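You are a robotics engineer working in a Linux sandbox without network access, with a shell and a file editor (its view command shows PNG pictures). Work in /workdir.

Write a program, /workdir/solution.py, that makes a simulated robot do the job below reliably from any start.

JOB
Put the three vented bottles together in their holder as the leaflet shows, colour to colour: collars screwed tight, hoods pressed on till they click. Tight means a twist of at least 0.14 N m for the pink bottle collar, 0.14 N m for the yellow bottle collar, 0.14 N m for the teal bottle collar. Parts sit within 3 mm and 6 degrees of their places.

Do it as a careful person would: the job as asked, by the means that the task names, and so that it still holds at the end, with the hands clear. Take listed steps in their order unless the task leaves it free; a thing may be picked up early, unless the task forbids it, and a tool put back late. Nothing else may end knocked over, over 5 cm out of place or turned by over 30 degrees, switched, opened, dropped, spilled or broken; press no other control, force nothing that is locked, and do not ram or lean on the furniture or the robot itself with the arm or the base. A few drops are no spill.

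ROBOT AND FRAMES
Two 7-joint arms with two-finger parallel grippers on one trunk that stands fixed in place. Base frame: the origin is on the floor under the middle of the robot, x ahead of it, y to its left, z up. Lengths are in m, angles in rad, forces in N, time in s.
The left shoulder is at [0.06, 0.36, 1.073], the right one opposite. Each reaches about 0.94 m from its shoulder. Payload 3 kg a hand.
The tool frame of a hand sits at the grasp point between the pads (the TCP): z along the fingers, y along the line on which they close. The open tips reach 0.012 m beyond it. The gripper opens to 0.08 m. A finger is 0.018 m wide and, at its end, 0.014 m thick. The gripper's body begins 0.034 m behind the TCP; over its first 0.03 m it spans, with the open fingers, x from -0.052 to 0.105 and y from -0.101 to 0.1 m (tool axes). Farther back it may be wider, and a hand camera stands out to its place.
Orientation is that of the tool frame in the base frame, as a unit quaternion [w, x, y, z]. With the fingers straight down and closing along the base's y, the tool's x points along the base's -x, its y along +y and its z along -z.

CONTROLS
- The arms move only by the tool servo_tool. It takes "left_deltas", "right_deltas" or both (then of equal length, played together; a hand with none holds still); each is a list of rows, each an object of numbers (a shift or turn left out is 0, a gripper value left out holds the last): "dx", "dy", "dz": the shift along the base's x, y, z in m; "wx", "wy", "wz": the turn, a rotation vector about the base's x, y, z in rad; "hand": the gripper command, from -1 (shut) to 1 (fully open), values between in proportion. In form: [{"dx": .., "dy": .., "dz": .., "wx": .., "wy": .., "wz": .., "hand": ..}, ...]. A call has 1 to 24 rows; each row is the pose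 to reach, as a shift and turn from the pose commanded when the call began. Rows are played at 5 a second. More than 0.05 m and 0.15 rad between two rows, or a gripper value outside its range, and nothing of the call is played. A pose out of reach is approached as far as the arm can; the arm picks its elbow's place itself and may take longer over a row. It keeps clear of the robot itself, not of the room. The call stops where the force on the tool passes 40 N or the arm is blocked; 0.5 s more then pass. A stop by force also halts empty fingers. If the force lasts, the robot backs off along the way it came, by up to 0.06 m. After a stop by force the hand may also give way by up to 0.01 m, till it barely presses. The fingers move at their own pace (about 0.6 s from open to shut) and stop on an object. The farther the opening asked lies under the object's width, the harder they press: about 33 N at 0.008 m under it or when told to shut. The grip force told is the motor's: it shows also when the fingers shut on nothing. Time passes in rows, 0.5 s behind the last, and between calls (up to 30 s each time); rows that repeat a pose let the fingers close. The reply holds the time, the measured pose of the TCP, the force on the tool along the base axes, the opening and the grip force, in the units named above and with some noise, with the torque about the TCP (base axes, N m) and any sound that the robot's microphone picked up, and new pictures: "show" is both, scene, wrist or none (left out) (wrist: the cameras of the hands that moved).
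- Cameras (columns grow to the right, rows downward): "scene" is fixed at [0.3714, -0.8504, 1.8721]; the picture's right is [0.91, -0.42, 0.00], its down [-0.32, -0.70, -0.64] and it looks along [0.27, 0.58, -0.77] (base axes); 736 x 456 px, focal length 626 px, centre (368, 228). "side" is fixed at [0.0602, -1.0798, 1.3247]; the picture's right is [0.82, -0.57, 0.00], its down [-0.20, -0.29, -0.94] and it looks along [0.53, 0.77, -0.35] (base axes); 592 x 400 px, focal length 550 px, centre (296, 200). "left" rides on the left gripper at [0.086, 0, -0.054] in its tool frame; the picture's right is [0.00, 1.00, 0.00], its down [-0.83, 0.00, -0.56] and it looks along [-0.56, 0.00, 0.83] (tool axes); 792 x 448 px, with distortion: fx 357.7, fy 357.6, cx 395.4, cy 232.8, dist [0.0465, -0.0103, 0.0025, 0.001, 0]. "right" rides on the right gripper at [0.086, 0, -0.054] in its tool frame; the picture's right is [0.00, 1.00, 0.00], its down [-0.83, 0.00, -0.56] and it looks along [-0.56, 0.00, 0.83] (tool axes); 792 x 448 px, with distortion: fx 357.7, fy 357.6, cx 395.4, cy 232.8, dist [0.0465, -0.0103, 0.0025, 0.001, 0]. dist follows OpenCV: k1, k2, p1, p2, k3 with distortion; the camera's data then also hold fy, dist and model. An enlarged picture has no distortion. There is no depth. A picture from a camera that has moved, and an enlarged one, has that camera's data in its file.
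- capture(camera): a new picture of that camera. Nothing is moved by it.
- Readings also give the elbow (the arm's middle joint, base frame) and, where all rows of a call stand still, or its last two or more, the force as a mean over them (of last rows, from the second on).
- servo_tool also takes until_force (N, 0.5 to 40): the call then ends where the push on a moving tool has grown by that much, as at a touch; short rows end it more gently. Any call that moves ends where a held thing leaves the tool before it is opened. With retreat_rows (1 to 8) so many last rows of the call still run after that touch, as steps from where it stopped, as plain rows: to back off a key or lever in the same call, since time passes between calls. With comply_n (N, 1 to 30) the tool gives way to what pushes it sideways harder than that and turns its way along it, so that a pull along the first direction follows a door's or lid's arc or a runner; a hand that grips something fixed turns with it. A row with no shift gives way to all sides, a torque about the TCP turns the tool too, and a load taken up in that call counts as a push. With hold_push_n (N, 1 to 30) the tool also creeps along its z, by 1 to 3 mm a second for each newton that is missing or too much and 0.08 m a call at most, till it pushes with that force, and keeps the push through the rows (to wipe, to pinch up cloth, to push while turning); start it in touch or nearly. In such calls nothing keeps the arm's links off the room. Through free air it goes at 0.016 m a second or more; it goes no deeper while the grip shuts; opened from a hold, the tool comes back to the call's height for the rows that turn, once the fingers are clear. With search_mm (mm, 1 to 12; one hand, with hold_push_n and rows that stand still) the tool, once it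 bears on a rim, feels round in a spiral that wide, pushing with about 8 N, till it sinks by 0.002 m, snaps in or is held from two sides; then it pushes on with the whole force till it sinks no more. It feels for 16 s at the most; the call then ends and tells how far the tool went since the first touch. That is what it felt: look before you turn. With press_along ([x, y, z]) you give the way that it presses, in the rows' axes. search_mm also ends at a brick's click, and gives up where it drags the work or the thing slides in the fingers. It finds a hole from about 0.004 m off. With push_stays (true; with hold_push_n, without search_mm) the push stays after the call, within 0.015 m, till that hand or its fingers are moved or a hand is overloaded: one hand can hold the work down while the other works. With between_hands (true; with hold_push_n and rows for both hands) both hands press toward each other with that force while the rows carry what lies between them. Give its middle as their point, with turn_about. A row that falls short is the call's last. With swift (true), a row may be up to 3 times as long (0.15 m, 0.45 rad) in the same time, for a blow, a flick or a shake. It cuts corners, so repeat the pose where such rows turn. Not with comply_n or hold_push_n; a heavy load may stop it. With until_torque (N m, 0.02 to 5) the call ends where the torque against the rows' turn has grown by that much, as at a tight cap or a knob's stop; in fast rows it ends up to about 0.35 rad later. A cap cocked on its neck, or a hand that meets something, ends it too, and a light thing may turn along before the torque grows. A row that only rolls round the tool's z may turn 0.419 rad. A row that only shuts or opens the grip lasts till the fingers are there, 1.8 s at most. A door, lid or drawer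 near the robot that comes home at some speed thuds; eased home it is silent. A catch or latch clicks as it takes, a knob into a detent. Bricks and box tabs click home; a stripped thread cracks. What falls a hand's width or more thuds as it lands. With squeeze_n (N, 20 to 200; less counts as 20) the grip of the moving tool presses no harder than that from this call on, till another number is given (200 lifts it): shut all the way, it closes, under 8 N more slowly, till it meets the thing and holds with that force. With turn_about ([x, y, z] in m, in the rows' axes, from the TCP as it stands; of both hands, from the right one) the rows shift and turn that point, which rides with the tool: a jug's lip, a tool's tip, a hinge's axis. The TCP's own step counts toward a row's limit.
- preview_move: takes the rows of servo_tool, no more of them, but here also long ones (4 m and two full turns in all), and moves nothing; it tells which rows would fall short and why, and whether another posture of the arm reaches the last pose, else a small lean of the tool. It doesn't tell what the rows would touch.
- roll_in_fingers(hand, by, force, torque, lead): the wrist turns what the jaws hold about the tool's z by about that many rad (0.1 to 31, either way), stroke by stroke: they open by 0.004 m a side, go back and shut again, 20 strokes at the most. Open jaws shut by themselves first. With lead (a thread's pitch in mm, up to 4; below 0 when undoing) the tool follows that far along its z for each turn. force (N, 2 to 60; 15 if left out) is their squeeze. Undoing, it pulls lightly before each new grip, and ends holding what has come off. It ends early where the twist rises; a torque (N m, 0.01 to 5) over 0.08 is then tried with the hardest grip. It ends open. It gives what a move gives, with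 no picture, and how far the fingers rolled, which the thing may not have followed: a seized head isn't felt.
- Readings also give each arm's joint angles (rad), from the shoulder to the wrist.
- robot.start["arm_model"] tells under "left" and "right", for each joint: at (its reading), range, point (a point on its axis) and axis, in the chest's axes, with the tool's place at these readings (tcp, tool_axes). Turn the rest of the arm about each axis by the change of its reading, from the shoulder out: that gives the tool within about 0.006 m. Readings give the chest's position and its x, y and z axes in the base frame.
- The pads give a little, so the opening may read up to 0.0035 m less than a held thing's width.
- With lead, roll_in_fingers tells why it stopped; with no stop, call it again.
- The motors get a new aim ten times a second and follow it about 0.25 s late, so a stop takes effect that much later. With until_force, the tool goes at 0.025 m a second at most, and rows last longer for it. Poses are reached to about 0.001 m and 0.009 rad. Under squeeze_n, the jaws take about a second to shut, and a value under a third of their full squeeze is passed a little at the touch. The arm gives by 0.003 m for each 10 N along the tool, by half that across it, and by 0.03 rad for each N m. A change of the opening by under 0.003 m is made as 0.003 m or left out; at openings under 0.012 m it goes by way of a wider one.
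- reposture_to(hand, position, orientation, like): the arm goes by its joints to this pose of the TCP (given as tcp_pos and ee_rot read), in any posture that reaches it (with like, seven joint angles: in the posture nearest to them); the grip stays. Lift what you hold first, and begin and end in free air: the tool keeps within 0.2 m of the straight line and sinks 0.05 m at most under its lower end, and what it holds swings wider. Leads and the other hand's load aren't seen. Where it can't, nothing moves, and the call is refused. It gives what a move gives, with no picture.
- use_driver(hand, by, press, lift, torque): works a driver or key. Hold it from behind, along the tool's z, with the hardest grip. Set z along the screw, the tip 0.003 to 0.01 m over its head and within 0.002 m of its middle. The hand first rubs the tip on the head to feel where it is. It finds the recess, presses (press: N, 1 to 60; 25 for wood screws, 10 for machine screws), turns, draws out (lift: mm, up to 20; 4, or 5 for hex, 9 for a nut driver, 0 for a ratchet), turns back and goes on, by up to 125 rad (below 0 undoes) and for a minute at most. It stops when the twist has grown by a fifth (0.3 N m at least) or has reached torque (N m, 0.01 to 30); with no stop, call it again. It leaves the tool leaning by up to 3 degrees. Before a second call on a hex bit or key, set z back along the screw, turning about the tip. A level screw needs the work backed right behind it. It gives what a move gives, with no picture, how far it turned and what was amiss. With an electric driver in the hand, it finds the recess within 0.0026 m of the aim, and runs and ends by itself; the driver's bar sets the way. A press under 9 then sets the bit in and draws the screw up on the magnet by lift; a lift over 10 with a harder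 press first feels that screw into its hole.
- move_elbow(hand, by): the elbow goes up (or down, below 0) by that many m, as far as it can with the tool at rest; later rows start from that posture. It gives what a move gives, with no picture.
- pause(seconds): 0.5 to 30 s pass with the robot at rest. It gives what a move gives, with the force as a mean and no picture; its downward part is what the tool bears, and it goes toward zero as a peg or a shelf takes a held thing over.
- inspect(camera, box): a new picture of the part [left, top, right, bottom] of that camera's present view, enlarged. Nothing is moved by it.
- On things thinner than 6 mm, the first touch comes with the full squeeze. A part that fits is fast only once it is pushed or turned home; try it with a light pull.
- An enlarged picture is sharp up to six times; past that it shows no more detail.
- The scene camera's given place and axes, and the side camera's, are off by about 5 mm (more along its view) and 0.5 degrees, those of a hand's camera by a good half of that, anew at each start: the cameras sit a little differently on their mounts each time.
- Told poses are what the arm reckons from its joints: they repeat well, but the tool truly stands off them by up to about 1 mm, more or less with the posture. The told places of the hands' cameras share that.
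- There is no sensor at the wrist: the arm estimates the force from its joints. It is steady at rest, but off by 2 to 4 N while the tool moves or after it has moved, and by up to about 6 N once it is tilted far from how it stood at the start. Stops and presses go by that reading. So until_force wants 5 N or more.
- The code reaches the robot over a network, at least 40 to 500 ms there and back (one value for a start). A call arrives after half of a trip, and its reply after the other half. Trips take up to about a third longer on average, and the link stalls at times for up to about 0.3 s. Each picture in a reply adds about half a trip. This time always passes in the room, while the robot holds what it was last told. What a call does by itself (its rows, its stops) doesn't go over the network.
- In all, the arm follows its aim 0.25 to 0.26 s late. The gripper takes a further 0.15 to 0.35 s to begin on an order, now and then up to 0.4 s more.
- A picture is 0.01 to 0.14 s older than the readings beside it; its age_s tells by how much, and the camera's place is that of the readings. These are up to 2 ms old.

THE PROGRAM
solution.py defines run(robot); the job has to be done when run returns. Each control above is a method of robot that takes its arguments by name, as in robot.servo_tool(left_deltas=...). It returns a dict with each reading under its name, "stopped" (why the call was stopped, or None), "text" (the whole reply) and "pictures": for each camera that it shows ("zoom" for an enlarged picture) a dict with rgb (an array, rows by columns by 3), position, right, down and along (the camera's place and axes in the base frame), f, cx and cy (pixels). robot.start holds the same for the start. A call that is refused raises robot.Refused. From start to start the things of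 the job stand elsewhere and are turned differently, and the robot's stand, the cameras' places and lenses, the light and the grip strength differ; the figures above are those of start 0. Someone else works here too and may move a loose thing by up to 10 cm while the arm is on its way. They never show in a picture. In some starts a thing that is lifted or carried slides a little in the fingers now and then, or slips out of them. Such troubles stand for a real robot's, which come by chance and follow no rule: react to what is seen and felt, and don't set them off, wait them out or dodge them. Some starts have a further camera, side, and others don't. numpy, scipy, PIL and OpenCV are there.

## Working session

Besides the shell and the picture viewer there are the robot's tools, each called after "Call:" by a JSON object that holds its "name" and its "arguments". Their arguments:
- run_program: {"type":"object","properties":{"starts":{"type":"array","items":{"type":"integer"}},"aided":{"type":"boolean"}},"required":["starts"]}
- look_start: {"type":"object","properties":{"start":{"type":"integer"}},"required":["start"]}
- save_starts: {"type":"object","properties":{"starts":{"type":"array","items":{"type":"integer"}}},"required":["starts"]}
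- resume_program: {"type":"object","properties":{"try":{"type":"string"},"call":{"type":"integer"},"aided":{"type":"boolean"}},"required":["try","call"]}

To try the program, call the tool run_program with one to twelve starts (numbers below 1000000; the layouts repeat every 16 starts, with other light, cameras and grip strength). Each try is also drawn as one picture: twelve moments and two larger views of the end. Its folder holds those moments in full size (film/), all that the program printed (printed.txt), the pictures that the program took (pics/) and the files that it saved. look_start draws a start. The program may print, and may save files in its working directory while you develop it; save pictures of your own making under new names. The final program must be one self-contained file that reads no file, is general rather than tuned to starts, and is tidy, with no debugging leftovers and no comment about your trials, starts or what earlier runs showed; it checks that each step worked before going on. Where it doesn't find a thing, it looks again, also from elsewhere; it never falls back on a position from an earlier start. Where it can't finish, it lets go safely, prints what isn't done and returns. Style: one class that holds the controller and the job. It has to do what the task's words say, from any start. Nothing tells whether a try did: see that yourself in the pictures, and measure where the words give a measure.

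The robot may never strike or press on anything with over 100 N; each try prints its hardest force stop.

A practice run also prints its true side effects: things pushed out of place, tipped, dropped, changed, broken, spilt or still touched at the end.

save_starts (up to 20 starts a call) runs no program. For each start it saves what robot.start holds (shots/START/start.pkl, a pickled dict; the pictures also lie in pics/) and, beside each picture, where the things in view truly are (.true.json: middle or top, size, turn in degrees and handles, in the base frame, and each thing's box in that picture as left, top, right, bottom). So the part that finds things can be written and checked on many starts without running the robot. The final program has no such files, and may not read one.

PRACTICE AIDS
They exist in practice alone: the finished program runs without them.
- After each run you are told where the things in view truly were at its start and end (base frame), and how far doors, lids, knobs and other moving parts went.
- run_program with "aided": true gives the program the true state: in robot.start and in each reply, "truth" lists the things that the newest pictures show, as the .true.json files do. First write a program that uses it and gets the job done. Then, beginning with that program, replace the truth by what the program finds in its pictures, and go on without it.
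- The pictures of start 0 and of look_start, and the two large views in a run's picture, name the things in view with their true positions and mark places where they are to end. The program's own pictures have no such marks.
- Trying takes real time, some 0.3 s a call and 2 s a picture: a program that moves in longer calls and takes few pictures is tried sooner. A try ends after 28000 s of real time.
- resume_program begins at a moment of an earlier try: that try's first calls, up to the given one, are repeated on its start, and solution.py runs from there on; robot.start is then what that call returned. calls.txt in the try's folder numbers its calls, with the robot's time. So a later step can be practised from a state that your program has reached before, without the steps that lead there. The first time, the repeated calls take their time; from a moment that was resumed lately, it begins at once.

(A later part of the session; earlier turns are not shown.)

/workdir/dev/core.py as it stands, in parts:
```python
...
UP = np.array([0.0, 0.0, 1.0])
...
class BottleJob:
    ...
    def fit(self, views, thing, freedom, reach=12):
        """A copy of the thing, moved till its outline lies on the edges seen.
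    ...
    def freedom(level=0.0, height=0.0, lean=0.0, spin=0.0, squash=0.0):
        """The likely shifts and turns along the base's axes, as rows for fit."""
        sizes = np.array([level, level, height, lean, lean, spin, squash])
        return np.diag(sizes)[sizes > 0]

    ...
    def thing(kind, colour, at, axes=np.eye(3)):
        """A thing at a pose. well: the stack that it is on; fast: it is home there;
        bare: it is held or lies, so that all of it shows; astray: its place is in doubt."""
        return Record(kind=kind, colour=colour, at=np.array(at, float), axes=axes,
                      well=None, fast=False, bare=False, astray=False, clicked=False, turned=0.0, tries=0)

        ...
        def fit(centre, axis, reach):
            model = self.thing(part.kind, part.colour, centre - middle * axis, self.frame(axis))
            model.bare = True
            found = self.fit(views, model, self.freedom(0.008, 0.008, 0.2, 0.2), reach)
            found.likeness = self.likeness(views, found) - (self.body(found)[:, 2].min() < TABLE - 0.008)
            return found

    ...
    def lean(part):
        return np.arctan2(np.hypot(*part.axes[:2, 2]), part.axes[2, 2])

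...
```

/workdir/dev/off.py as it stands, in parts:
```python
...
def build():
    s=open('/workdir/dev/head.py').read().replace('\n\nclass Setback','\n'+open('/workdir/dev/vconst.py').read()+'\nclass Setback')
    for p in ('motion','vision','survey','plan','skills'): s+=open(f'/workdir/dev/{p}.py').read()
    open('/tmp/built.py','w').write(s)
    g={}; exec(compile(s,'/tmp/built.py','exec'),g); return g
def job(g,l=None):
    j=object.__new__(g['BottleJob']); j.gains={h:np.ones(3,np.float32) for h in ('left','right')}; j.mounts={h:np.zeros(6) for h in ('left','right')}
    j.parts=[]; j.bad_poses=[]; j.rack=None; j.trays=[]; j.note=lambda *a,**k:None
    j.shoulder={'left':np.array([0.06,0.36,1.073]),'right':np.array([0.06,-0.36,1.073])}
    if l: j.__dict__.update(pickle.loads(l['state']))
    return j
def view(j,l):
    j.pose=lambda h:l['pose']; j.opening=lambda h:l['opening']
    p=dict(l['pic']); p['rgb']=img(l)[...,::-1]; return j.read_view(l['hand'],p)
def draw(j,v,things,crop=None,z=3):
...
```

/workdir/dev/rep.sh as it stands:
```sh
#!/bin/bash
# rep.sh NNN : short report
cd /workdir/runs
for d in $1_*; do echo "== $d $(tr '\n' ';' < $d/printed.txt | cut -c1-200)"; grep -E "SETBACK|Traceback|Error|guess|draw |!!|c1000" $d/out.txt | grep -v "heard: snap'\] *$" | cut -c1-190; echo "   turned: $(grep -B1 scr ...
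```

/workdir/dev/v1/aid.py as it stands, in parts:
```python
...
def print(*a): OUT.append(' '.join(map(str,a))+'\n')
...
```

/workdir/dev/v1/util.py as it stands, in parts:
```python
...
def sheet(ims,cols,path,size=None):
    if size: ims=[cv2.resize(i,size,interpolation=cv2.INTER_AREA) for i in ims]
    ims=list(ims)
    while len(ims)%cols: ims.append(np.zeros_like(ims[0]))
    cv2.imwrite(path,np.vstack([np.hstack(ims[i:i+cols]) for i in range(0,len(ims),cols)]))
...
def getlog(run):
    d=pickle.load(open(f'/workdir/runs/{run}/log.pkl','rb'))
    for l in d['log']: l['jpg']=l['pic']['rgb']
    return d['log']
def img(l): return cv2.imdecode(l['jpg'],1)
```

Call:
{"name": "run_program", "arguments": {"starts": [22,23,24,25,26,3], "aided": true}}

```text
start 22: the program ran to its end; ended at 773 s after 465 calls; force stops 0; side effects: none; picture: runs/022_start22/film.png
truly, at the start (base frame, m): bamboo bottle holder middle [0.677, 0.007, 0.758], turned -90.0 degrees; pink vented bottle middle [0.646, 0.247, 0.787], turned -90.0 degrees; blue vent tube middle [0.561, -0.218, 0.78], turned -90.0 degrees; latex teat middle [0.561, -0.293, 0.761], turned -90.0 degrees; yellow vented bottle middle [0.731, 0.247, 0.787], turned -90.0 degrees; blue vent tube middle [0.646, -0.218, 0.78], turned -90.0 degrees; latex teat middle [0.646, -0.293, 0.761], turned -90.0 degrees; teal vented bottle middle [0.561, 0.247, 0.787], turned -90.0 degrees; blue vent tube middle [0.731, -0.218, 0.78], turned -90.0 degrees; latex teat middle [0.731, -0.293, 0.761], turned -90.0 degrees; pink bottle collar middle [0.731, -0.371, 0.755], turned -135.0 degrees; pink bottle hood middle [0.731, 0.34, 0.762], turned -135.0 degrees; yellow bottle collar middle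 [0.561, -0.371, 0.755], turned -135.0 degrees; yellow bottle hood middle [0.646, 0.34, 0.762], turned -135.0 degrees; teal bottle collar middle [0.646, -0.371, 0.755], turned -135.0 degrees; teal bottle hood middle [0.561, 0.34, 0.762], turned -135.0 degrees
truly, at the end (base frame, m): bamboo bottle holder middle [0.678, 0.006, 0.758], turned -90.0 degrees; pink vented bottle middle [0.69, 0.097, 0.791], turned -129.0 degrees; blue vent tube middle [0.69, 0.097, 0.816], turned -128.0 degrees; latex teat middle [0.69, 0.006, 0.853], turned -107.0 degrees; yellow vented bottle middle [0.69, 0.006, 0.791], turned -103.0 degrees; blue vent tube middle [0.689, -0.084, 0.816], turned -99.0 degrees; latex teat middle [0.69, 0.097, 0.853], turned -126.0 degrees; teal vented bottle middle [0.689, -0.084, 0.791], turned -95.0 degrees; blue vent tube middle [0.69, 0.006, 0.816], turned -101.0 degrees; latex teat middle [0.689, -0.083, 0.853], turned -96.0 degrees; pink bottle collar middle [0.69, 0.097, 0.836], turned 59.0 degrees; pink bottle hood middle [0.69, 0.097, 0.859], turned -93.0 degrees; yellow bottle collar middle [0.69, 0.006, 0.836], turned -83.0 degrees; yellow bottle hood middle [0.69, 0.006, 0.859], turned -180.0 degrees; teal bottle collar middle [0.689, -0.084, 0.836], turned -19.0 degrees; teal bottle hood middle [0.689, -0.084, 0.859], turned 179.0 degrees
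solution.py:510: RuntimeWarning: invalid value encountered in divide
  steps = np.abs(np.log(across[:, 2:] / across[:, :2])).max(axis=(1, 2))
solution.py:510: RuntimeWarning: divide by zero encountered in log
  steps = np.abs(np.log(across[:, 2:] / across[:, :2])).max(axis=(1, 2))
pink bottle: done
yellow bottle: done
teal bottle: done

start 23: the program ran to its end; ended at 693 s after 440 calls; force stops 0; side effects: none; picture: runs/022_start23/film.png
truly, at the start (base frame, m): bamboo bottle holder middle [0.641, 0.043, 0.758], turned -90.0 degrees; pink vented bottle middle [0.61, 0.283, 0.787], turned -90.0 degrees; blue vent tube middle [0.525, -0.183, 0.78], turned -90.0 degrees; latex teat middle [0.525, -0.258, 0.761], turned -90.0 degrees; yellow vented bottle middle [0.695, 0.283, 0.787], turned -90.0 degrees; blue vent tube middle [0.61, -0.183, 0.78], turned -90.0 degrees; latex teat middle [0.61, -0.258, 0.761], turned -90.0 degrees; teal vented bottle middle [0.525, 0.282, 0.787], turned -90.0 degrees; blue vent tube middle [0.695, -0.183, 0.78], turned -90.0 degrees; latex teat middle [0.695, -0.258, 0.761], turned -90.0 degrees; pink bottle collar middle [0.695, -0.336, 0.755], turned -135.0 degrees; pink bottle hood middle [0.695, 0.376, 0.762], turned -135.0 degrees; yellow bottle collar middle [0.525, -0.336, 0.755], turned -135.0 degrees; yellow bottle hood middle [0.61, 0.376, 0.762], turned -135.0 degrees; teal bottle collar middle [0.61, -0.336, 0.755], turned -135.0 degrees; teal bottle hood middle [0.525, 0.375, 0.762], turned -135.0 degrees
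truly, at the end (base frame, m): bamboo bottle holder middle [0.641, 0.042, 0.758], turned -90.0 degrees; pink vented bottle middle [0.653, 0.132, 0.791], turned 73.0 degrees; blue vent tube middle [0.653, -0.048, 0.816], turned -93.0 degrees; latex teat middle [0.653, -0.048, 0.853], turned -99.0 degrees; yellow vented bottle middle [0.653, 0.042, 0.791], turned -100.0 degrees; blue vent tube middle [0.653, 0.042, 0.816], turned -108.0 degrees; latex teat middle [0.653, 0.133, 0.853], turned 79.0 degrees; teal vented bottle middle [0.653, -0.048, 0.791], turned -96.0 degrees; blue vent tube middle [0.653, 0.133, 0.816], turned 69.0 degrees; latex teat middle [0.653, 0.042, 0.853], turned -105.0 degrees; pink bottle collar middle [0.653, 0.132, 0.836], turned -119.0 degrees; pink bottle hood middle [0.653, 0.132, 0.859], turned -176.0 degrees; yellow bottle collar middle [0.653, 0.042, 0.836], turned -17.0 degrees; yellow bottle hood middle [0.653, 0.042, 0.859], turned -90.0 degrees; teal bottle collar middle [0.653, -0.048, 0.836], turned -13.0 degrees; teal bottle hood middle [0.653, -0.048, 0.859], turned -91.0 degrees
solution.py:510: RuntimeWarning: invalid value encountered in divide
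  steps = np.abs(np.log(across[:, 2:] / across[:, :2])).max(axis=(1, 2))
solution.py:510: RuntimeWarning: divide by zero encountered in log
  steps = np.abs(np.log(across[:, 2:] / across[:, :2])).max(axis=(1, 2))
pink bottle: done
yellow bottle: done
teal bottle: done

start 24: the program ran to its end; ended at 866 s after 489 calls; force stops 0; side effects: none; picture: runs/022_start24/film.png
truly, at the start (base frame, m): bamboo bottle holder middle [0.747, 0.144, 0.758], turned -88.0 degrees; pink vented bottle middle [0.716, 0.388, 0.787], turned -90.0 degrees; blue vent tube middle [0.631, -0.077, 0.78], turned -90.0 degrees; latex teat middle [0.631, -0.152, 0.761], turned -90.0 degrees; yellow vented bottle middle [0.801, 0.388, 0.787], turned -90.0 degrees; blue vent tube middle [0.716, -0.077, 0.78], turned -90.0 degrees; latex teat middle [0.716, -0.152, 0.761], turned -90.0 degrees; teal vented bottle middle [0.631, 0.388, 0.787], turned -90.0 degrees; blue vent tube middle [0.801, -0.077, 0.78], turned -90.0 degrees; latex teat middle [0.801, -0.152, 0.761], turned -90.0 degrees; pink bottle collar middle [0.801, -0.23, 0.755], turned -135.0 degrees; pink bottle hood middle [0.801, 0.481, 0.762], turned -135.0 degrees; yellow bottle collar middle [0.631, -0.23, 0.755], turned -135.0 degrees; yellow bottle hood middle [0.716, 0.481, 0.762], turned -135.0 degrees; teal bottle collar middle [0.716, -0.23, 0.755], turned -135.0 degrees; teal bottle hood middle [0.631, 0.481, 0.762], turned -135.0 degrees
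truly, at the end (base frame, m): bamboo bottle holder middle [0.748, 0.144, 0.758], turned -88.0 degrees; pink vented bottle middle [0.757, 0.234, 0.791], turned -127.0 degrees; blue vent tube middle [0.757, 0.234, 0.816], turned -124.0 degrees; latex teat middle [0.76, 0.145, 0.853], turned -56.0 degrees; yellow vented bottle middle [0.76, 0.144, 0.791], turned -75.0 degrees; blue vent tube middle [0.76, 0.144, 0.816], turned -69.0 degrees; latex teat middle [0.762, 0.053, 0.853], turned -110.0 degrees; teal vented bottle middle [0.762, 0.054, 0.791], turned -127.0 degrees; blue vent tube middle [0.762, 0.054, 0.816], turned -102.0 degrees; latex teat middle [0.757, 0.235, 0.853], turned -110.0 degrees; pink bottle collar middle [0.757, 0.234, 0.836], turned 51.0 degrees; pink bottle hood middle [0.757, 0.234, 0.859], turned -178.0 degrees; yellow bottle collar middle [0.76, 0.144, 0.836], turned 120.0 degrees; yellow bottle hood middle [0.76, 0.144, 0.859], turned -88.0 degrees; teal bottle collar middle [0.762, 0.054, 0.836], turned -48.0 degrees; teal bottle hood middle [0.762, 0.054, 0.859], turned -91.0 degrees
solution.py:510: RuntimeWarning: invalid value encountered in divide
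  steps = np.abs(np.log(across[:, 2:] / across[:, :2])).max(axis=(1, 2))
solution.py:510: RuntimeWarning: divide by zero encountered in log
  steps = np.abs(np.log(across[:, 2:] / across[:, :2])).max(axis=(1, 2))
pink bottle: done
yellow bottle: done
teal bottle: done

start 25: the program ran to its end; ended at 721 s after 427 calls; force stops 0; side effects: none; picture: runs/022_start25/film.png
truly, at the start (base frame, m): bamboo bottle holder middle [0.641, 0.043, 0.758], turned -90.0 degrees; pink vented bottle middle [0.61, 0.283, 0.787], turned -90.0 degrees; blue vent tube middle [0.525, -0.183, 0.78], turned -90.0 degrees; latex teat middle [0.525, -0.258, 0.761], turned -90.0 degrees; yellow vented bottle middle [0.695, 0.283, 0.787], turned -90.0 degrees; blue vent tube middle [0.61, -0.183, 0.78], turned -90.0 degrees; latex teat middle [0.61, -0.258, 0.761], turned -90.0 degrees; teal vented bottle middle [0.525, 0.282, 0.787], turned -90.0 degrees; blue vent tube middle [0.695, -0.183, 0.78], turned -90.0 degrees; latex teat middle [0.695, -0.258, 0.761], turned -90.0 degrees; pink bottle collar middle [0.695, -0.336, 0.755], turned -135.0 degrees; pink bottle hood middle [0.695, 0.376, 0.762], turned -135.0 degrees; yellow bottle collar middle [0.525, -0.336, 0.755], turned -135.0 degrees; yellow bottle hood middle [0.61, 0.376, 0.762], turned -135.0 degrees; teal bottle collar middle [0.61, -0.336, 0.755], turned -135.0 degrees; teal bottle hood middle [0.525, 0.375, 0.762], turned -135.0 degrees
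truly, at the end (base frame, m): bamboo bottle holder middle [0.641, 0.042, 0.758], turned -90.0 degrees; pink vented bottle middle [0.653, 0.133, 0.791], turned -102.0 degrees; blue vent tube middle [0.653, -0.047, 0.816], turned -104.0 degrees; latex teat middle [0.653, 0.133, 0.853], turned -116.0 degrees; yellow vented bottle middle [0.653, 0.042, 0.791], turned -112.0 degrees; blue vent tube middle [0.653, 0.132, 0.816], turned -108.0 degrees; latex teat middle [0.653, 0.043, 0.853], turned -110.0 degrees; teal vented bottle middle [0.653, -0.047, 0.791], turned -104.0 degrees; blue vent tube middle [0.653, 0.043, 0.816], turned -115.0 degrees; latex teat middle [0.653, -0.047, 0.853], turned -91.0 degrees; pink bottle collar middle [0.653, 0.133, 0.836], turned 66.0 degrees; pink bottle hood middle [0.653, 0.133, 0.859], turned -176.0 degrees; yellow bottle collar middle [0.653, 0.042, 0.836], turned -32.0 degrees; yellow bottle hood middle [0.653, 0.042, 0.859], turned 178.0 degrees; teal bottle collar middle [0.653, -0.047, 0.836], turned -32.0 degrees; teal bottle hood middle [0.653, -0.047, 0.859], turned -91.0 degrees
pink bottle: done
yellow bottle: done
teal bottle: done

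start 26: the program ran to its end; ended at 769 s after 482 calls; force stops 0; side effects: none; picture: runs/022_start26/film.png
truly, at the start (base frame, m): bamboo bottle holder middle [0.782, -0.028, 0.758], turned -90.0 degrees; pink vented bottle middle [0.755, 0.209, 0.787], turned -93.0 degrees; blue vent tube middle [0.667, -0.254, 0.78], turned -90.0 degrees; latex teat middle [0.667, -0.329, 0.761], turned -90.0 degrees; yellow vented bottle middle [0.84, 0.205, 0.787], turned -93.0 degrees; blue vent tube middle [0.752, -0.254, 0.78], turned -90.0 degrees; latex teat middle [0.752, -0.329, 0.761], turned -90.0 degrees; teal vented bottle middle [0.67, 0.214, 0.787], turned -93.0 degrees; blue vent tube middle [0.837, -0.254, 0.78], turned -90.0 degrees; latex teat middle [0.837, -0.329, 0.761], turned -90.0 degrees; pink bottle collar middle [0.837, -0.407, 0.755], turned -135.0 degrees; pink bottle hood middle [0.844, 0.298, 0.762], turned -138.0 degrees; yellow bottle collar middle [0.667, -0.407, 0.755], turned -135.0 degrees; yellow bottle hood middle [0.76, 0.302, 0.762], turned -138.0 degrees; teal bottle collar middle [0.752, -0.407, 0.755], turned -135.0 degrees; teal bottle hood middle [0.675, 0.307, 0.762], turned -138.0 degrees
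truly, at the end (base frame, m): bamboo bottle holder middle [0.783, -0.028, 0.758], turned -90.0 degrees; pink vented bottle middle [0.795, 0.061, 0.791], turned -103.0 degrees; blue vent tube middle [0.794, -0.118, 0.816], turned -95.0 degrees; yellow vented bottle middle [0.794, -0.028, 0.791], turned 147.0 degrees; blue vent tube middle [0.795, 0.061, 0.816], turned -81.0 degrees; teal vented bottle middle [0.794, -0.118, 0.791], turned -137.0 degrees; blue vent tube middle [0.794, -0.028, 0.816], turned 173.0 degrees; pink bottle collar middle [0.795, 0.061, 0.836], turned 72.0 degrees; pink bottle hood middle [0.795, 0.061, 0.859], turned -179.0 degrees; yellow bottle collar middle [0.794, -0.028, 0.836], turned 11.0 degrees; yellow bottle hood middle [0.794, -0.028, 0.859], turned 150.0 degrees; teal bottle collar middle [0.794, -0.118, 0.836], turned -37.0 degrees; teal bottle hood middle [0.794, -0.118, 0.859], turned -178.0 degrees
solution.py:510: RuntimeWarning: invalid value encountered in divide
  steps = np.abs(np.log(across[:, 2:] / across[:, :2])).max(axis=(1, 2))
solution.py:510: RuntimeWarning: divide by zero encountered in log
  steps = np.abs(np.log(across[:, 2:] / across[:, :2])).max(axis=(1, 2))
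pink bottle: done
yellow bottle: done
teal bottle: done

start 3: the program ran to its end; ended at 999 s after 471 calls; force stops 0; side effects: none; picture: runs/022_start3/film.png
truly, at the start (base frame, m): bamboo bottle holder middle [0.711, 0.113, 0.758], turned -90.0 degrees; pink vented bottle middle [0.681, 0.353, 0.787], turned -90.0 degrees; blue vent tube middle [0.596, -0.112, 0.78], turned -90.0 degrees; latex teat middle [0.596, -0.187, 0.761], turned -90.0 degrees; yellow vented bottle middle [0.766, 0.353, 0.787], turned -90.0 degrees; blue vent tube middle [0.681, -0.112, 0.78], turned -90.0 degrees; latex teat middle [0.681, -0.187, 0.761], turned -90.0 degrees; teal vented bottle middle [0.596, 0.353, 0.787], turned -90.0 degrees; blue vent tube middle [0.766, -0.112, 0.78], turned -90.0 degrees; latex teat middle [0.766, -0.187, 0.761], turned -90.0 degrees; pink bottle collar middle [0.766, -0.265, 0.755], turned -135.0 degrees; pink bottle hood middle [0.766, 0.446, 0.762], turned -135.0 degrees; yellow bottle collar middle [0.596, -0.265, 0.755], turned -135.0 degrees; yellow bottle hood middle [0.681, 0.446, 0.762], turned -135.0 degrees; teal bottle collar middle [0.681, -0.265, 0.755], turned -135.0 degrees; teal bottle hood middle [0.596, 0.446, 0.762], turned -135.0 degrees
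truly, at the end (base frame, m): bamboo bottle holder middle [0.713, 0.113, 0.758], turned -90.0 degrees; pink vented bottle middle [0.724, 0.204, 0.791], turned -102.0 degrees; blue vent tube middle [0.724, 0.204, 0.816], turned -99.0 degrees; latex teat middle [0.724, 0.203, 0.853], turned -100.0 degrees; yellow vented bottle middle [0.724, 0.113, 0.791], turned -71.0 degrees; blue vent tube middle [0.724, 0.113, 0.816], turned -65.0 degrees; latex teat middle [0.725, 0.023, 0.853], turned -87.0 degrees; teal vented bottle middle [0.724, 0.023, 0.791], turned -102.0 degrees; blue vent tube middle [0.725, 0.023, 0.816], turned -100.0 degrees; latex teat middle [0.724, 0.113, 0.853], turned -51.0 degrees; pink bottle collar middle [0.724, 0.204, 0.836], turned 115.0 degrees; pink bottle hood middle [0.724, 0.204, 0.859], turned -179.0 degrees; yellow bottle collar middle [0.724, 0.113, 0.836], turned 41.0 degrees; yellow bottle hood middle [0.724, 0.113, 0.859], turned -179.0 degrees; teal bottle collar middle [0.724, 0.023, 0.836], turned 98.0 degrees; teal bottle hood middle [0.724, 0.023, 0.859], turned -177.0 degrees
solution.py:510: RuntimeWarning: invalid value encountered in divide
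  steps = np.abs(np.log(across[:, 2:] / across[:, :2])).max(axis=(1, 2))
solution.py:510: RuntimeWarning: divide by zero encountered in log
  steps = np.abs(np.log(across[:, 2:] / across[:, :2])).max(axis=(1, 2))
pink bottle: done
yellow bottle: done
teal bottle: done
```

```bash
cd /workdir/dev; ./rep.sh 022; grep -h cpu ../runs/022_*/out.txt; grep -E "teat|seated" ../runs/022_start26/out.txt | cut -c1-150 | head -30
```

```text
== 022_start22 solution.py:510: RuntimeWarning: invalid value encountered in divide;  steps = np.abs(np.log(across[:, 2:] / across[:, :2])).max(axis=(1, 2));solution.py:510: RuntimeWarning: divide by zero encountere
[434] SETBACK why=it does not go down
[454] guess d(1.5 0.3 -4.0) lean0.000 det1.00 s0.94/1.00 err(-0.1 0.9 -0.2) tt0 at=[0.5529 0.0139 0.74  ] like=1.3301
   turned: 9.48 9.50 10.1  dz: -0.6) 0.6) 0.5)  press: push=23 push=23 push=23  minseat:  s0.48 s0.63 minheld:  s0.56 s0.60 lowers: 19
== 022_start23 solution.py:510: RuntimeWarning: invalid value encountered in divide;  steps = np.abs(np.log(across[:, 2:] / across[:, :2])).max(axis=(1, 2));solution.py:510: RuntimeWarning: divide by zero encountere
   turned: 9.30 9.54 12.9  dz: 0.5) 0.9) 1.0)  press: push=30 push=23 push=30  minseat:  s0.51 s0.69 minheld:  s0.58 s0.65 lowers: 16
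== 022_start24 solution.py:510: RuntimeWarning: invalid value encountered in divide;  steps = np.abs(np.log(across[:, 2:] / across[:, :2])).max(axis=(1, 2));solution.py:510: RuntimeWarning: divide by zero encountere
[335] SETBACK why=it is not where it was
[345] guess d(-0.0 0.1 0.0) lean0.000 det1.00 s0.92/1.00 err(-0.4 0.2 -0.2) tt0 at=[ 0.7616 -0.1558  0.744 ] like=1.3095
   turned: 9.91 15.5 10.0  dz: 0.5) 0.6) 0.8)  press: push=30 push=23 push=30  minseat:  s0.66 s0.72 minheld:  s0.58 s0.62 lowers: 17
== 022_start25 pink bottle: done;yellow bottle: done;teal bottle: done;
   turned: 9.67 9.87 9.68  dz: -0.1) 1.4) 1.4)  press: push=23 push=23 push=30  minseat:  s0.67 s0.73 minheld:  s0.59 s0.64 lowers: 17
== 022_start26 solution.py:510: RuntimeWarning: invalid value encountered in divide;  steps = np.abs(np.log(across[:, 2:] / across[:, :2])).max(axis=(1, 2));solution.py:510: RuntimeWarning: divide by zero encountere
[281] SETBACK why=it is not where it was
[289] guess d(-0.7 -0.8 0.0) lean0.000 det1.00 s0.85/1.00 err(-0.2 0.1 -0.2) tt0 at=[ 0.7638 -0.3439  0.744 ] like=1.2388
   turned: 9.54 11.3 9.63  dz: 0.9) -0.2) 1.1)  press: push=23 push=30 push=30  minseat:  s0.55 s0.62 minheld:  s0.46 s0.47 lowers: 18
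== 022_start3 solution.py:510: RuntimeWarning: invalid value encountered in divide;  steps = np.abs(np.log(across[:, 2:] / across[:, :2])).max(axis=(1, 2));solution.py:510: RuntimeWarning: divide by zero encountere
[125] SETBACK why=it is not where it was
[135] guess d(3.5 -3.1 0.0) lean0.000 det1.00 s0.73/1.00 err(1.6 0.8 0.0) tt0 at=[0.6276 0.3808 0.744 ] like=1.3347
   turned: 9.77 15.6 9.56  dz: 0.9) 0.9) 1.0)  press: push=23 push=23 push=23  minseat:  s0.52 s0.61 minheld:  s0.49 s0.59 lowers: 16
cpu 21.424569743
cpu 19.308249853
cpu 23.518810823
cpu 17.973753626
cpu 24.218335866
cpu 22.697869547
[94] seated d(-1.2 -0.3 0.2) lean0.001 det1.00 s0.70/1.00 err(0.6 0.5 0.2) tt0
[115] seated d(-1.2 -0.1 0.8) lean0.009 det1.00 s0.86/1.00 err(0.6 0.3 0.8) tt0
[143] seated d(0.3 0.2 1.0) lean0.010 det1.00 s0.62/1.00 err(-0.9 0.6 1.0) tt0
[166] seated d(-0.5 -0.2 0.2) lean0.005 det1.00 s0.99/1.00 err(-0.7 0.1 1.2) tt0
[187] seated d(-0.4 0.4 0.3) lean0.009 det1.00 s0.93/1.00 err(-0.6 0.2 1.3) tt0
[208] seated d(1.2 0.8 0.2) lean0.014 det1.00 s0.55/1.00 err(9.4 2.5 -2.8) tt18
[208] plan None teat [ 0.751 -0.329  0.744] lean0.00 c0.0 right -> teal pick 0.05 0.00 put 0.02 0.00
[228] seated d(0.7 -0.4 0.5) lean0.007 det1.00 s0.92/1.00 err(-0.4 -0.1 0.5) tt0
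[228] plan None teat [ 0.837 -0.328  0.744] lean0.00 c0.5 right -> yellow pick 0.04 0.17 put 0.03 0.17
[248] seated d(-0.2 1.1 0.6) lean0.006 det1.00 s0.85/1.00 err(-0.8 -0.2 0.6) tt0
[248] plan None teat [ 0.665 -0.329  0.744] lean0.00 c2.0 right -> pink pick 0.15 0.35 put 0.32 0.35
[274] seated d(-0.6 0.0 0.5) lean0.007 det1.00 s0.91/1.00 err(-1.0 -0.2 0.5) tt0
[312] seated d(0.1 0.1 0.5) lean0.012 det1.00 s0.90/1.00 err(-1.5 -0.1 0.3) tt0
[423] seated d(-0.0 0.0 1.1) lean0.011 det1.00 s0.91/1.00 err(-1.3 0.4 0.9) tt0
[567] seated d(-0.5 -0.2 1.0) lean0.017 det1.00 s0.88/1.00 err(-2.4 -0.6 0.8) tt0
[677] seated d(-0.2 -0.0 -0.6) lean0.025 det1.00 s0.95/1.00 err(0.2 0.1 0.9) tt0
[707] seated d(0.4 -0.3 -0.8) lean0.007 det1.00 s0.81/1.00 err(1.4 -1.0 0.7) tt0
[765] seated d(0.3 -0.7 -0.8) lean0.029 det1.00 s0.71/1.00 err(-1.3 0.1 0.7) tt0
```

```bash
cd /workdir/dev; sed -n '/^\[187\]/,/^\[228\]/p' ../runs/022_start26/out.txt | cut -c1-200; python3 - <<'EOF'
from off import *
L=getlog('022_start26'); ims=[]
for i,l in enumerate(L):
    if 200<l['clock']<230:
        print(i,round(l['clock'],1),l['stack'][-3:],[(t['centre'],t['tilt']) for t in l['truth'] if 'vent tube' in t['name']])
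        if 'carry'==l['stack'][-1] or 'put' in l['stack']: ims.append(img(l))
sheet(ims,2,'/tmp/s.png',(792,448))
EOF
```

```text
[187] seated d(-0.4 0.4 0.3) lean0.009 det1.00 s0.93/1.00 err(-0.6 0.2 1.3) tt0
[187] plan None vent [ 0.751 -0.254  0.797] lean0.00 c2.2 right -> pink pick -0.05 0.35 put 0.42 0.35
[196] pick d(-1.1 -0.3 0.4) lean0.000 det1.01 s0.76/0.61 err(0.5 -0.1 -1.0) tt0 F[-0.1, 1.9, -0.6] z0.816 o0.0167 g21.4 
[200] held d(-1.9 0.3 7.1) lean0.017 det1.01 s0.47/0.81 err(5.6 2.7 -5.2) tt1
[205] lower short=-0.0012 F[-1.2, -0.9, 2.1] z0.8579 o0.0167 g21.3 
[208] seated d(1.2 0.8 0.2) lean0.014 det1.00 s0.55/1.00 err(9.4 2.5 -2.8) tt18
[208] plan None teat [ 0.751 -0.329  0.744] lean0.00 c0.0 right -> teal pick 0.05 0.00 put 0.02 0.00
[218] pick d(-0.7 0.3 -0.0) lean0.001 det0.68 s0.83/0.61 err(0.3 0.6 0.0) tt0 F[0.5, 0.7, 0.1] z0.7782 o0.0062 g28.1 
[222] held d(-0.0 0.2 2.3) lean0.003 det0.69 s0.79/0.65 err(0.6 -0.4 -1.6) tt0
[226] lower short=0.008 F[0.5, 1.2, -1.2] z0.8805 o0.0077 g35.1 TOUCH
[228] seated d(0.7 -0.4 0.5) lean0.007 det1.00 s0.92/1.00 err(-0.4 -0.1 0.5) tt0
47 200.5 ['carry', 'put', 'view_from'] [([0.793, -0.118, 0.816], 0), ([0.766, 0.05, 0.895], 1), ([0.792, -0.028, 0.816], 0)]
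48 207.5 ['run', 'advance', 'carry'] [([0.793, -0.118, 0.816], 0), ([0.784, 0.06, 0.82], 18), ([0.792, -0.028, 0.816], 0)]
49 211.2 ['carry', 'pick', 'view_from'] [([0.793, -0.118, 0.816], 0), ([0.784, 0.06, 0.82], 18), ([0.792, -0.028, 0.816], 0)]
50 212.7 ['carry', 'pick', 'view_from'] [([0.793, -0.118, 0.816], 0), ([0.784, 0.06, 0.82], 18), ([0.792, -0.028, 0.816], 0)]
51 218.2 ['advance', 'carry', 'pick'] [([0.793, -0.118, 0.816], 0), ([0.784, 0.06, 0.82], 18), ([0.792, -0.028, 0.816], 0)]
52 222.4 ['carry', 'put', 'view_from'] [([0.793, -0.118, 0.816], 0), ([0.784, 0.06, 0.82], 18), ([0.792, -0.028, 0.816], 0)]
53 228.2 ['run', 'advance', 'carry'] [([0.794, -0.118, 0.816], 0), ([0.784, 0.06, 0.82], 18), ([0.792, -0.028, 0.816], 0)]
```

View /tmp/s.png

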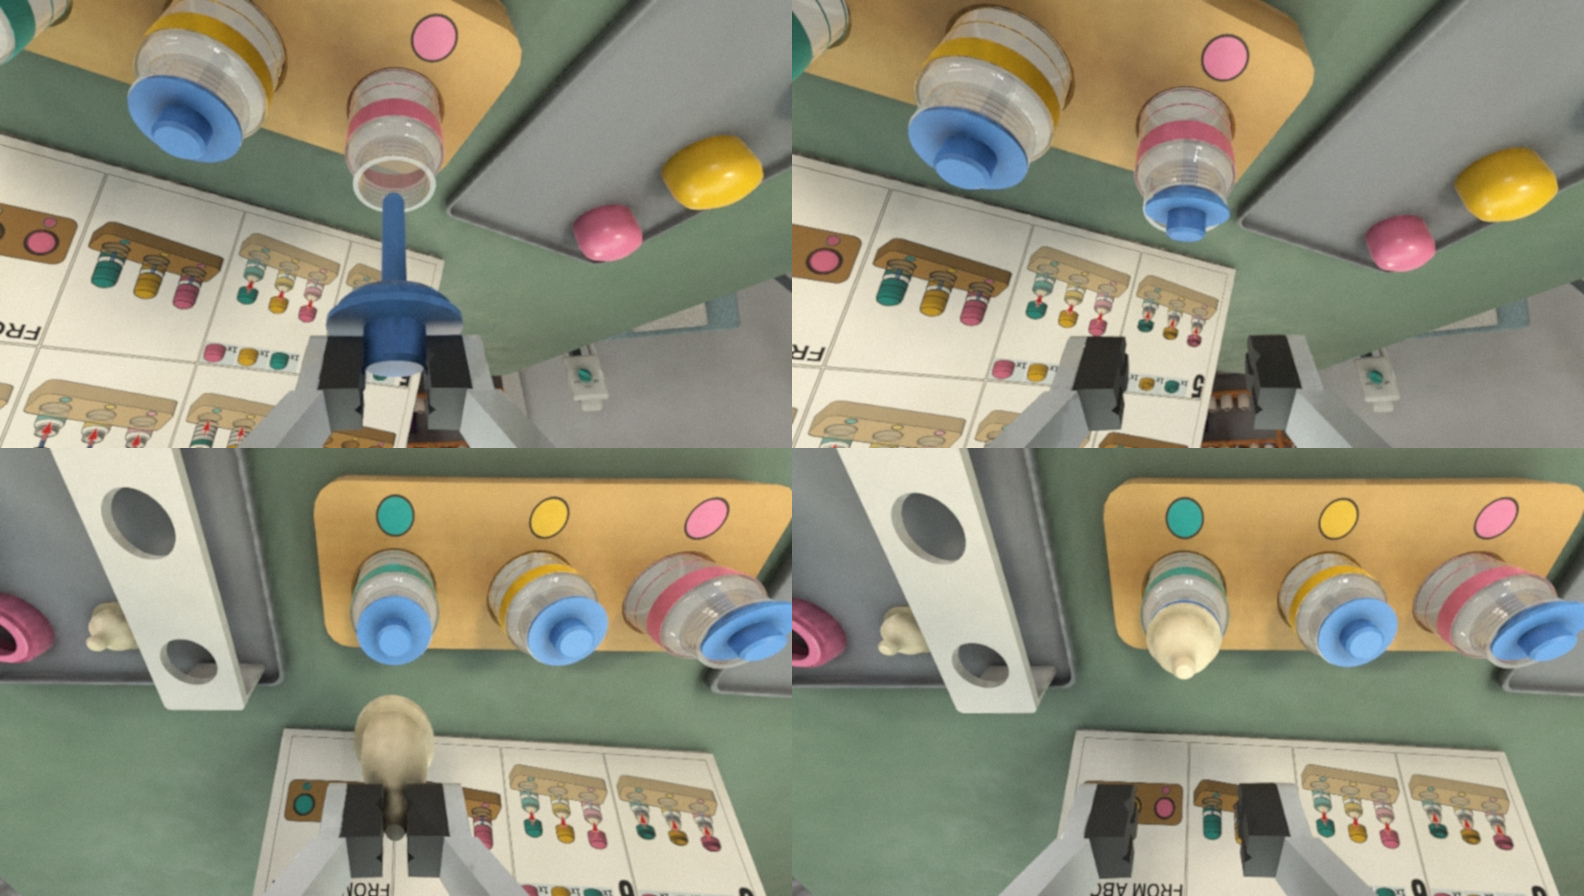

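```bash
cd /workdir/dev; cat t_h.py; cat > t_h2.py <<'EOF'
from off import *
g=build(); L=getlog('022_start26'); UP=g['UP']; ims=[]
for i in (46,47,48):
    l=L[i]; j=job(g,l); v=view(j,l); print(i,l['stack'][-2:])
    t=min((t for t in l['truth'] if 'vent tube' in t['name']),key=lambda t:np.linalg.norm(np.array(t['centre'])-l['pose'][0])); 
    m=j.thing('vent',None,np.array(t['centre'])+0.017*UP); m.bare=i==47
    if i==48: m.at=np.array([0.793,0.062,0.834])
    f=j.fit([v],m,j.freedom(0.0005,0.0005,0.005),5); print(f.support,f.seen,f.at-m.at); ims.append(draw(j,v,[f],200,3))
    if i==48:
        for fr in (j.freedom(0.002,0.001,0.03),j.freedom(0.003,0.002,0.15)):
            f=j.fit([v],m,fr,12); print(f.support,f.seen,f.at-m.at,j.lean(f)); ims.append(draw(j,v,[f],200,3))
sheet(ims,3,'/tmp/s.png',(520,520))
EOF
python3 t_h2.py
```

```text
from off import *
g=build()
for run in sys.argv[1:]:
    L=getlog(run)
    for i,l in enumerate(L[:16]):
        j=job(g,l); v=view(j,l)
        out=[]
        for c in g['COLOURS']:
            ds=j.sightings(v,[j.thing('dot',c,(g['TABLE']+g['HOLDER_TOP'])*g['UP'])])
            out.append(c+' '+' '.join(f"{d.at[:2].round(3)}s{d.support:.2f}" for d in ds))
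        print(i,l['hand'],l['stack'][-3:-1],None if j.holder is None else j.holder.round(3),' | '.join(out))
46 ['carry', 'pick']
0.9452054794520548 0.5934959349593496 [-4.03857191e-04 -6.08366014e-05 -4.44930270e-04]
47 ['put', 'view_from']
0.5034965034965035 0.7526315789473684 [-0.00018278  0.00049436  0.00022573]
48 ['advance', 'carry']
0.5394736842105263 1.0 [0.00036817 0.00020862 0.00040433]
0.56 1.0 [7.61599718e-04 6.62787908e-04 4.95089790e-05] 0.012041844269853993
0.8108108108108109 1.0 [-0.0010845  0.000622  -0.0002362] 0.12388362618586099
```

View /tmp/s.png

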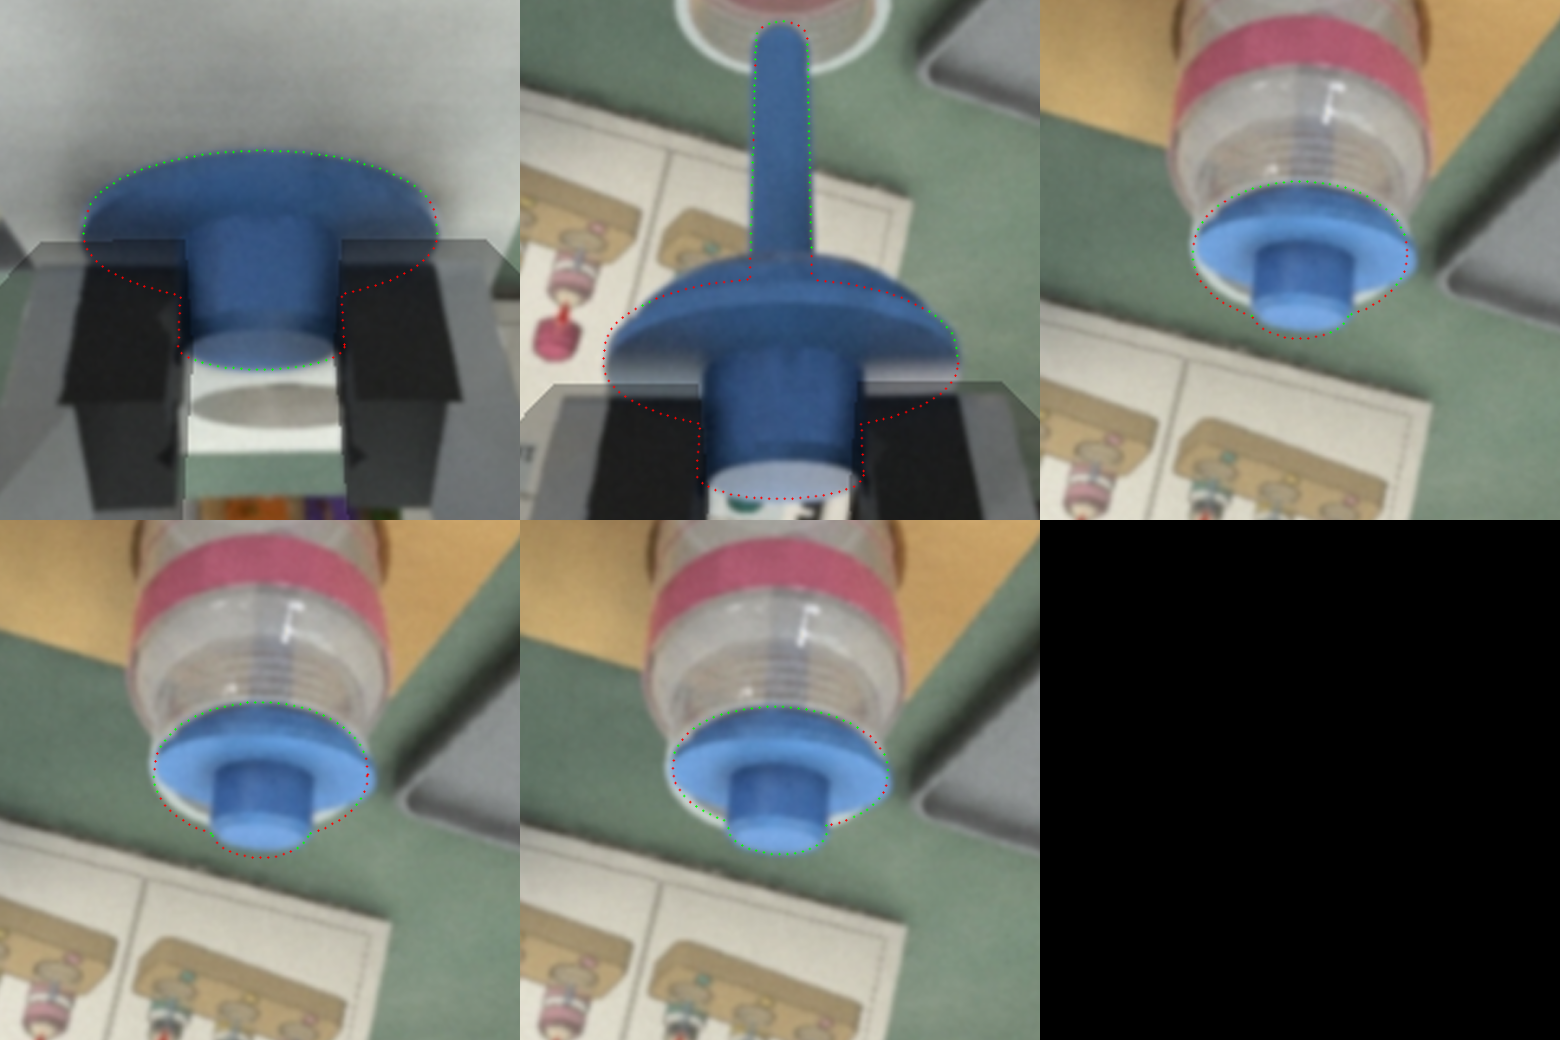

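```bash
cd /workdir/dev; cat > t_cone.py <<'EOF'
from off import *
import glob,os
g=build(); UP=g['UP']; cases=[]
for d in sorted(glob.glob('../runs/022_*')):
    for l in getlog(os.path.basename(d)):
        if l['stack'][-2:]==['put','view_from'] and 0.014<l['opening']<0.021:
            j=job(g,l); v=view(j,l)
            t=min((t for t in l['truth'] if 'vent tube' in t['name']),key=lambda t:np.linalg.norm(np.array(t['centre'])-l['pose'][0]))
            m=j.thing('vent',None,np.array(t['centre'])+0.017*UP); m.bare=True
            tilt=np.arctan2(-l['pose'][1][2,0],-l['pose'][1][2,2])
            if tilt>0.1: cases.append((j,v,m,tilt))
print([round(c[3],2) for c in cases])
tube=g['PROFILES']['tube'][0]; base=list(g['PROFILES']['vent'])
for r0 in (0.0165,):
  for r in (0.01,0.012,0.013,0.014,0.015,0.016):
    out=[]
    for z in (0.004,0.005,0.006,0.007,0.008,0.01):
        g['PROFILES']['vent']=base+[[(r,-z),(r0,0.0)]]
        out.append(np.mean([j.fit([v],m,j.freedom(0.0007,0.0007,0.005),5).support for j,v,m,_ in cases]))
    print(r0,r,np.round(out,2))
EOF
python3 t_cone.py
```

```text
[np.float64(0.17), np.float64(0.18), np.float64(0.35)]
0.0165 0.01 [0.63 0.63 0.6  0.63 0.61 0.68]
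0.0165 0.012 [0.62 0.61 0.62 0.62 0.73 0.64]
0.0165 0.013 [0.6  0.62 0.63 0.74 0.66 0.63]
0.0165 0.014 [0.61 0.63 0.74 0.7  0.64 0.61]
0.0165 0.015 [0.62 0.75 0.78 0.63 0.62 0.57]
0.0165 0.016 [0.75 0.82 0.66 0.6  0.58 0.55]
```

```bash
cd /workdir/dev; cat >> t_cone.py <<'EOF'
print()
for r in (0.015,0.0155,0.016,0.0165,0.017):
    out=[]
    for z in (0.004,0.0045,0.005,0.0055,0.006):
        g['PROFILES']['vent']=base+[[(r,-z),(r,0.0)]]
        out.append(np.mean([j.fit([v],m,j.freedom(0.0007,0.0007,0.005),5).support for j,v,m,_ in cases]))
    print(r,np.round(out,2))
g['PROFILES']['vent']=base+[[(0.016,-0.005),(0.016,0.0)]]
sheet([draw(j,v,[j.fit([v],m,j.freedom(0.0007,0.0007,0.005),5)],220,3) for j,v,m,_ in cases],3,'/tmp/s.png',(520,520))
EOF
python3 t_cone.py | tail -5
```

```text
0.015 [0.62 0.67 0.75 0.79 0.77]
0.0155 [0.66 0.76 0.8  0.82 0.69]
0.016 [0.74 0.79 0.81 0.69 0.66]
0.0165 [0.79 0.81 0.67 0.66 0.61]
0.017 [0.8  0.68 0.65 0.61 0.59]
```

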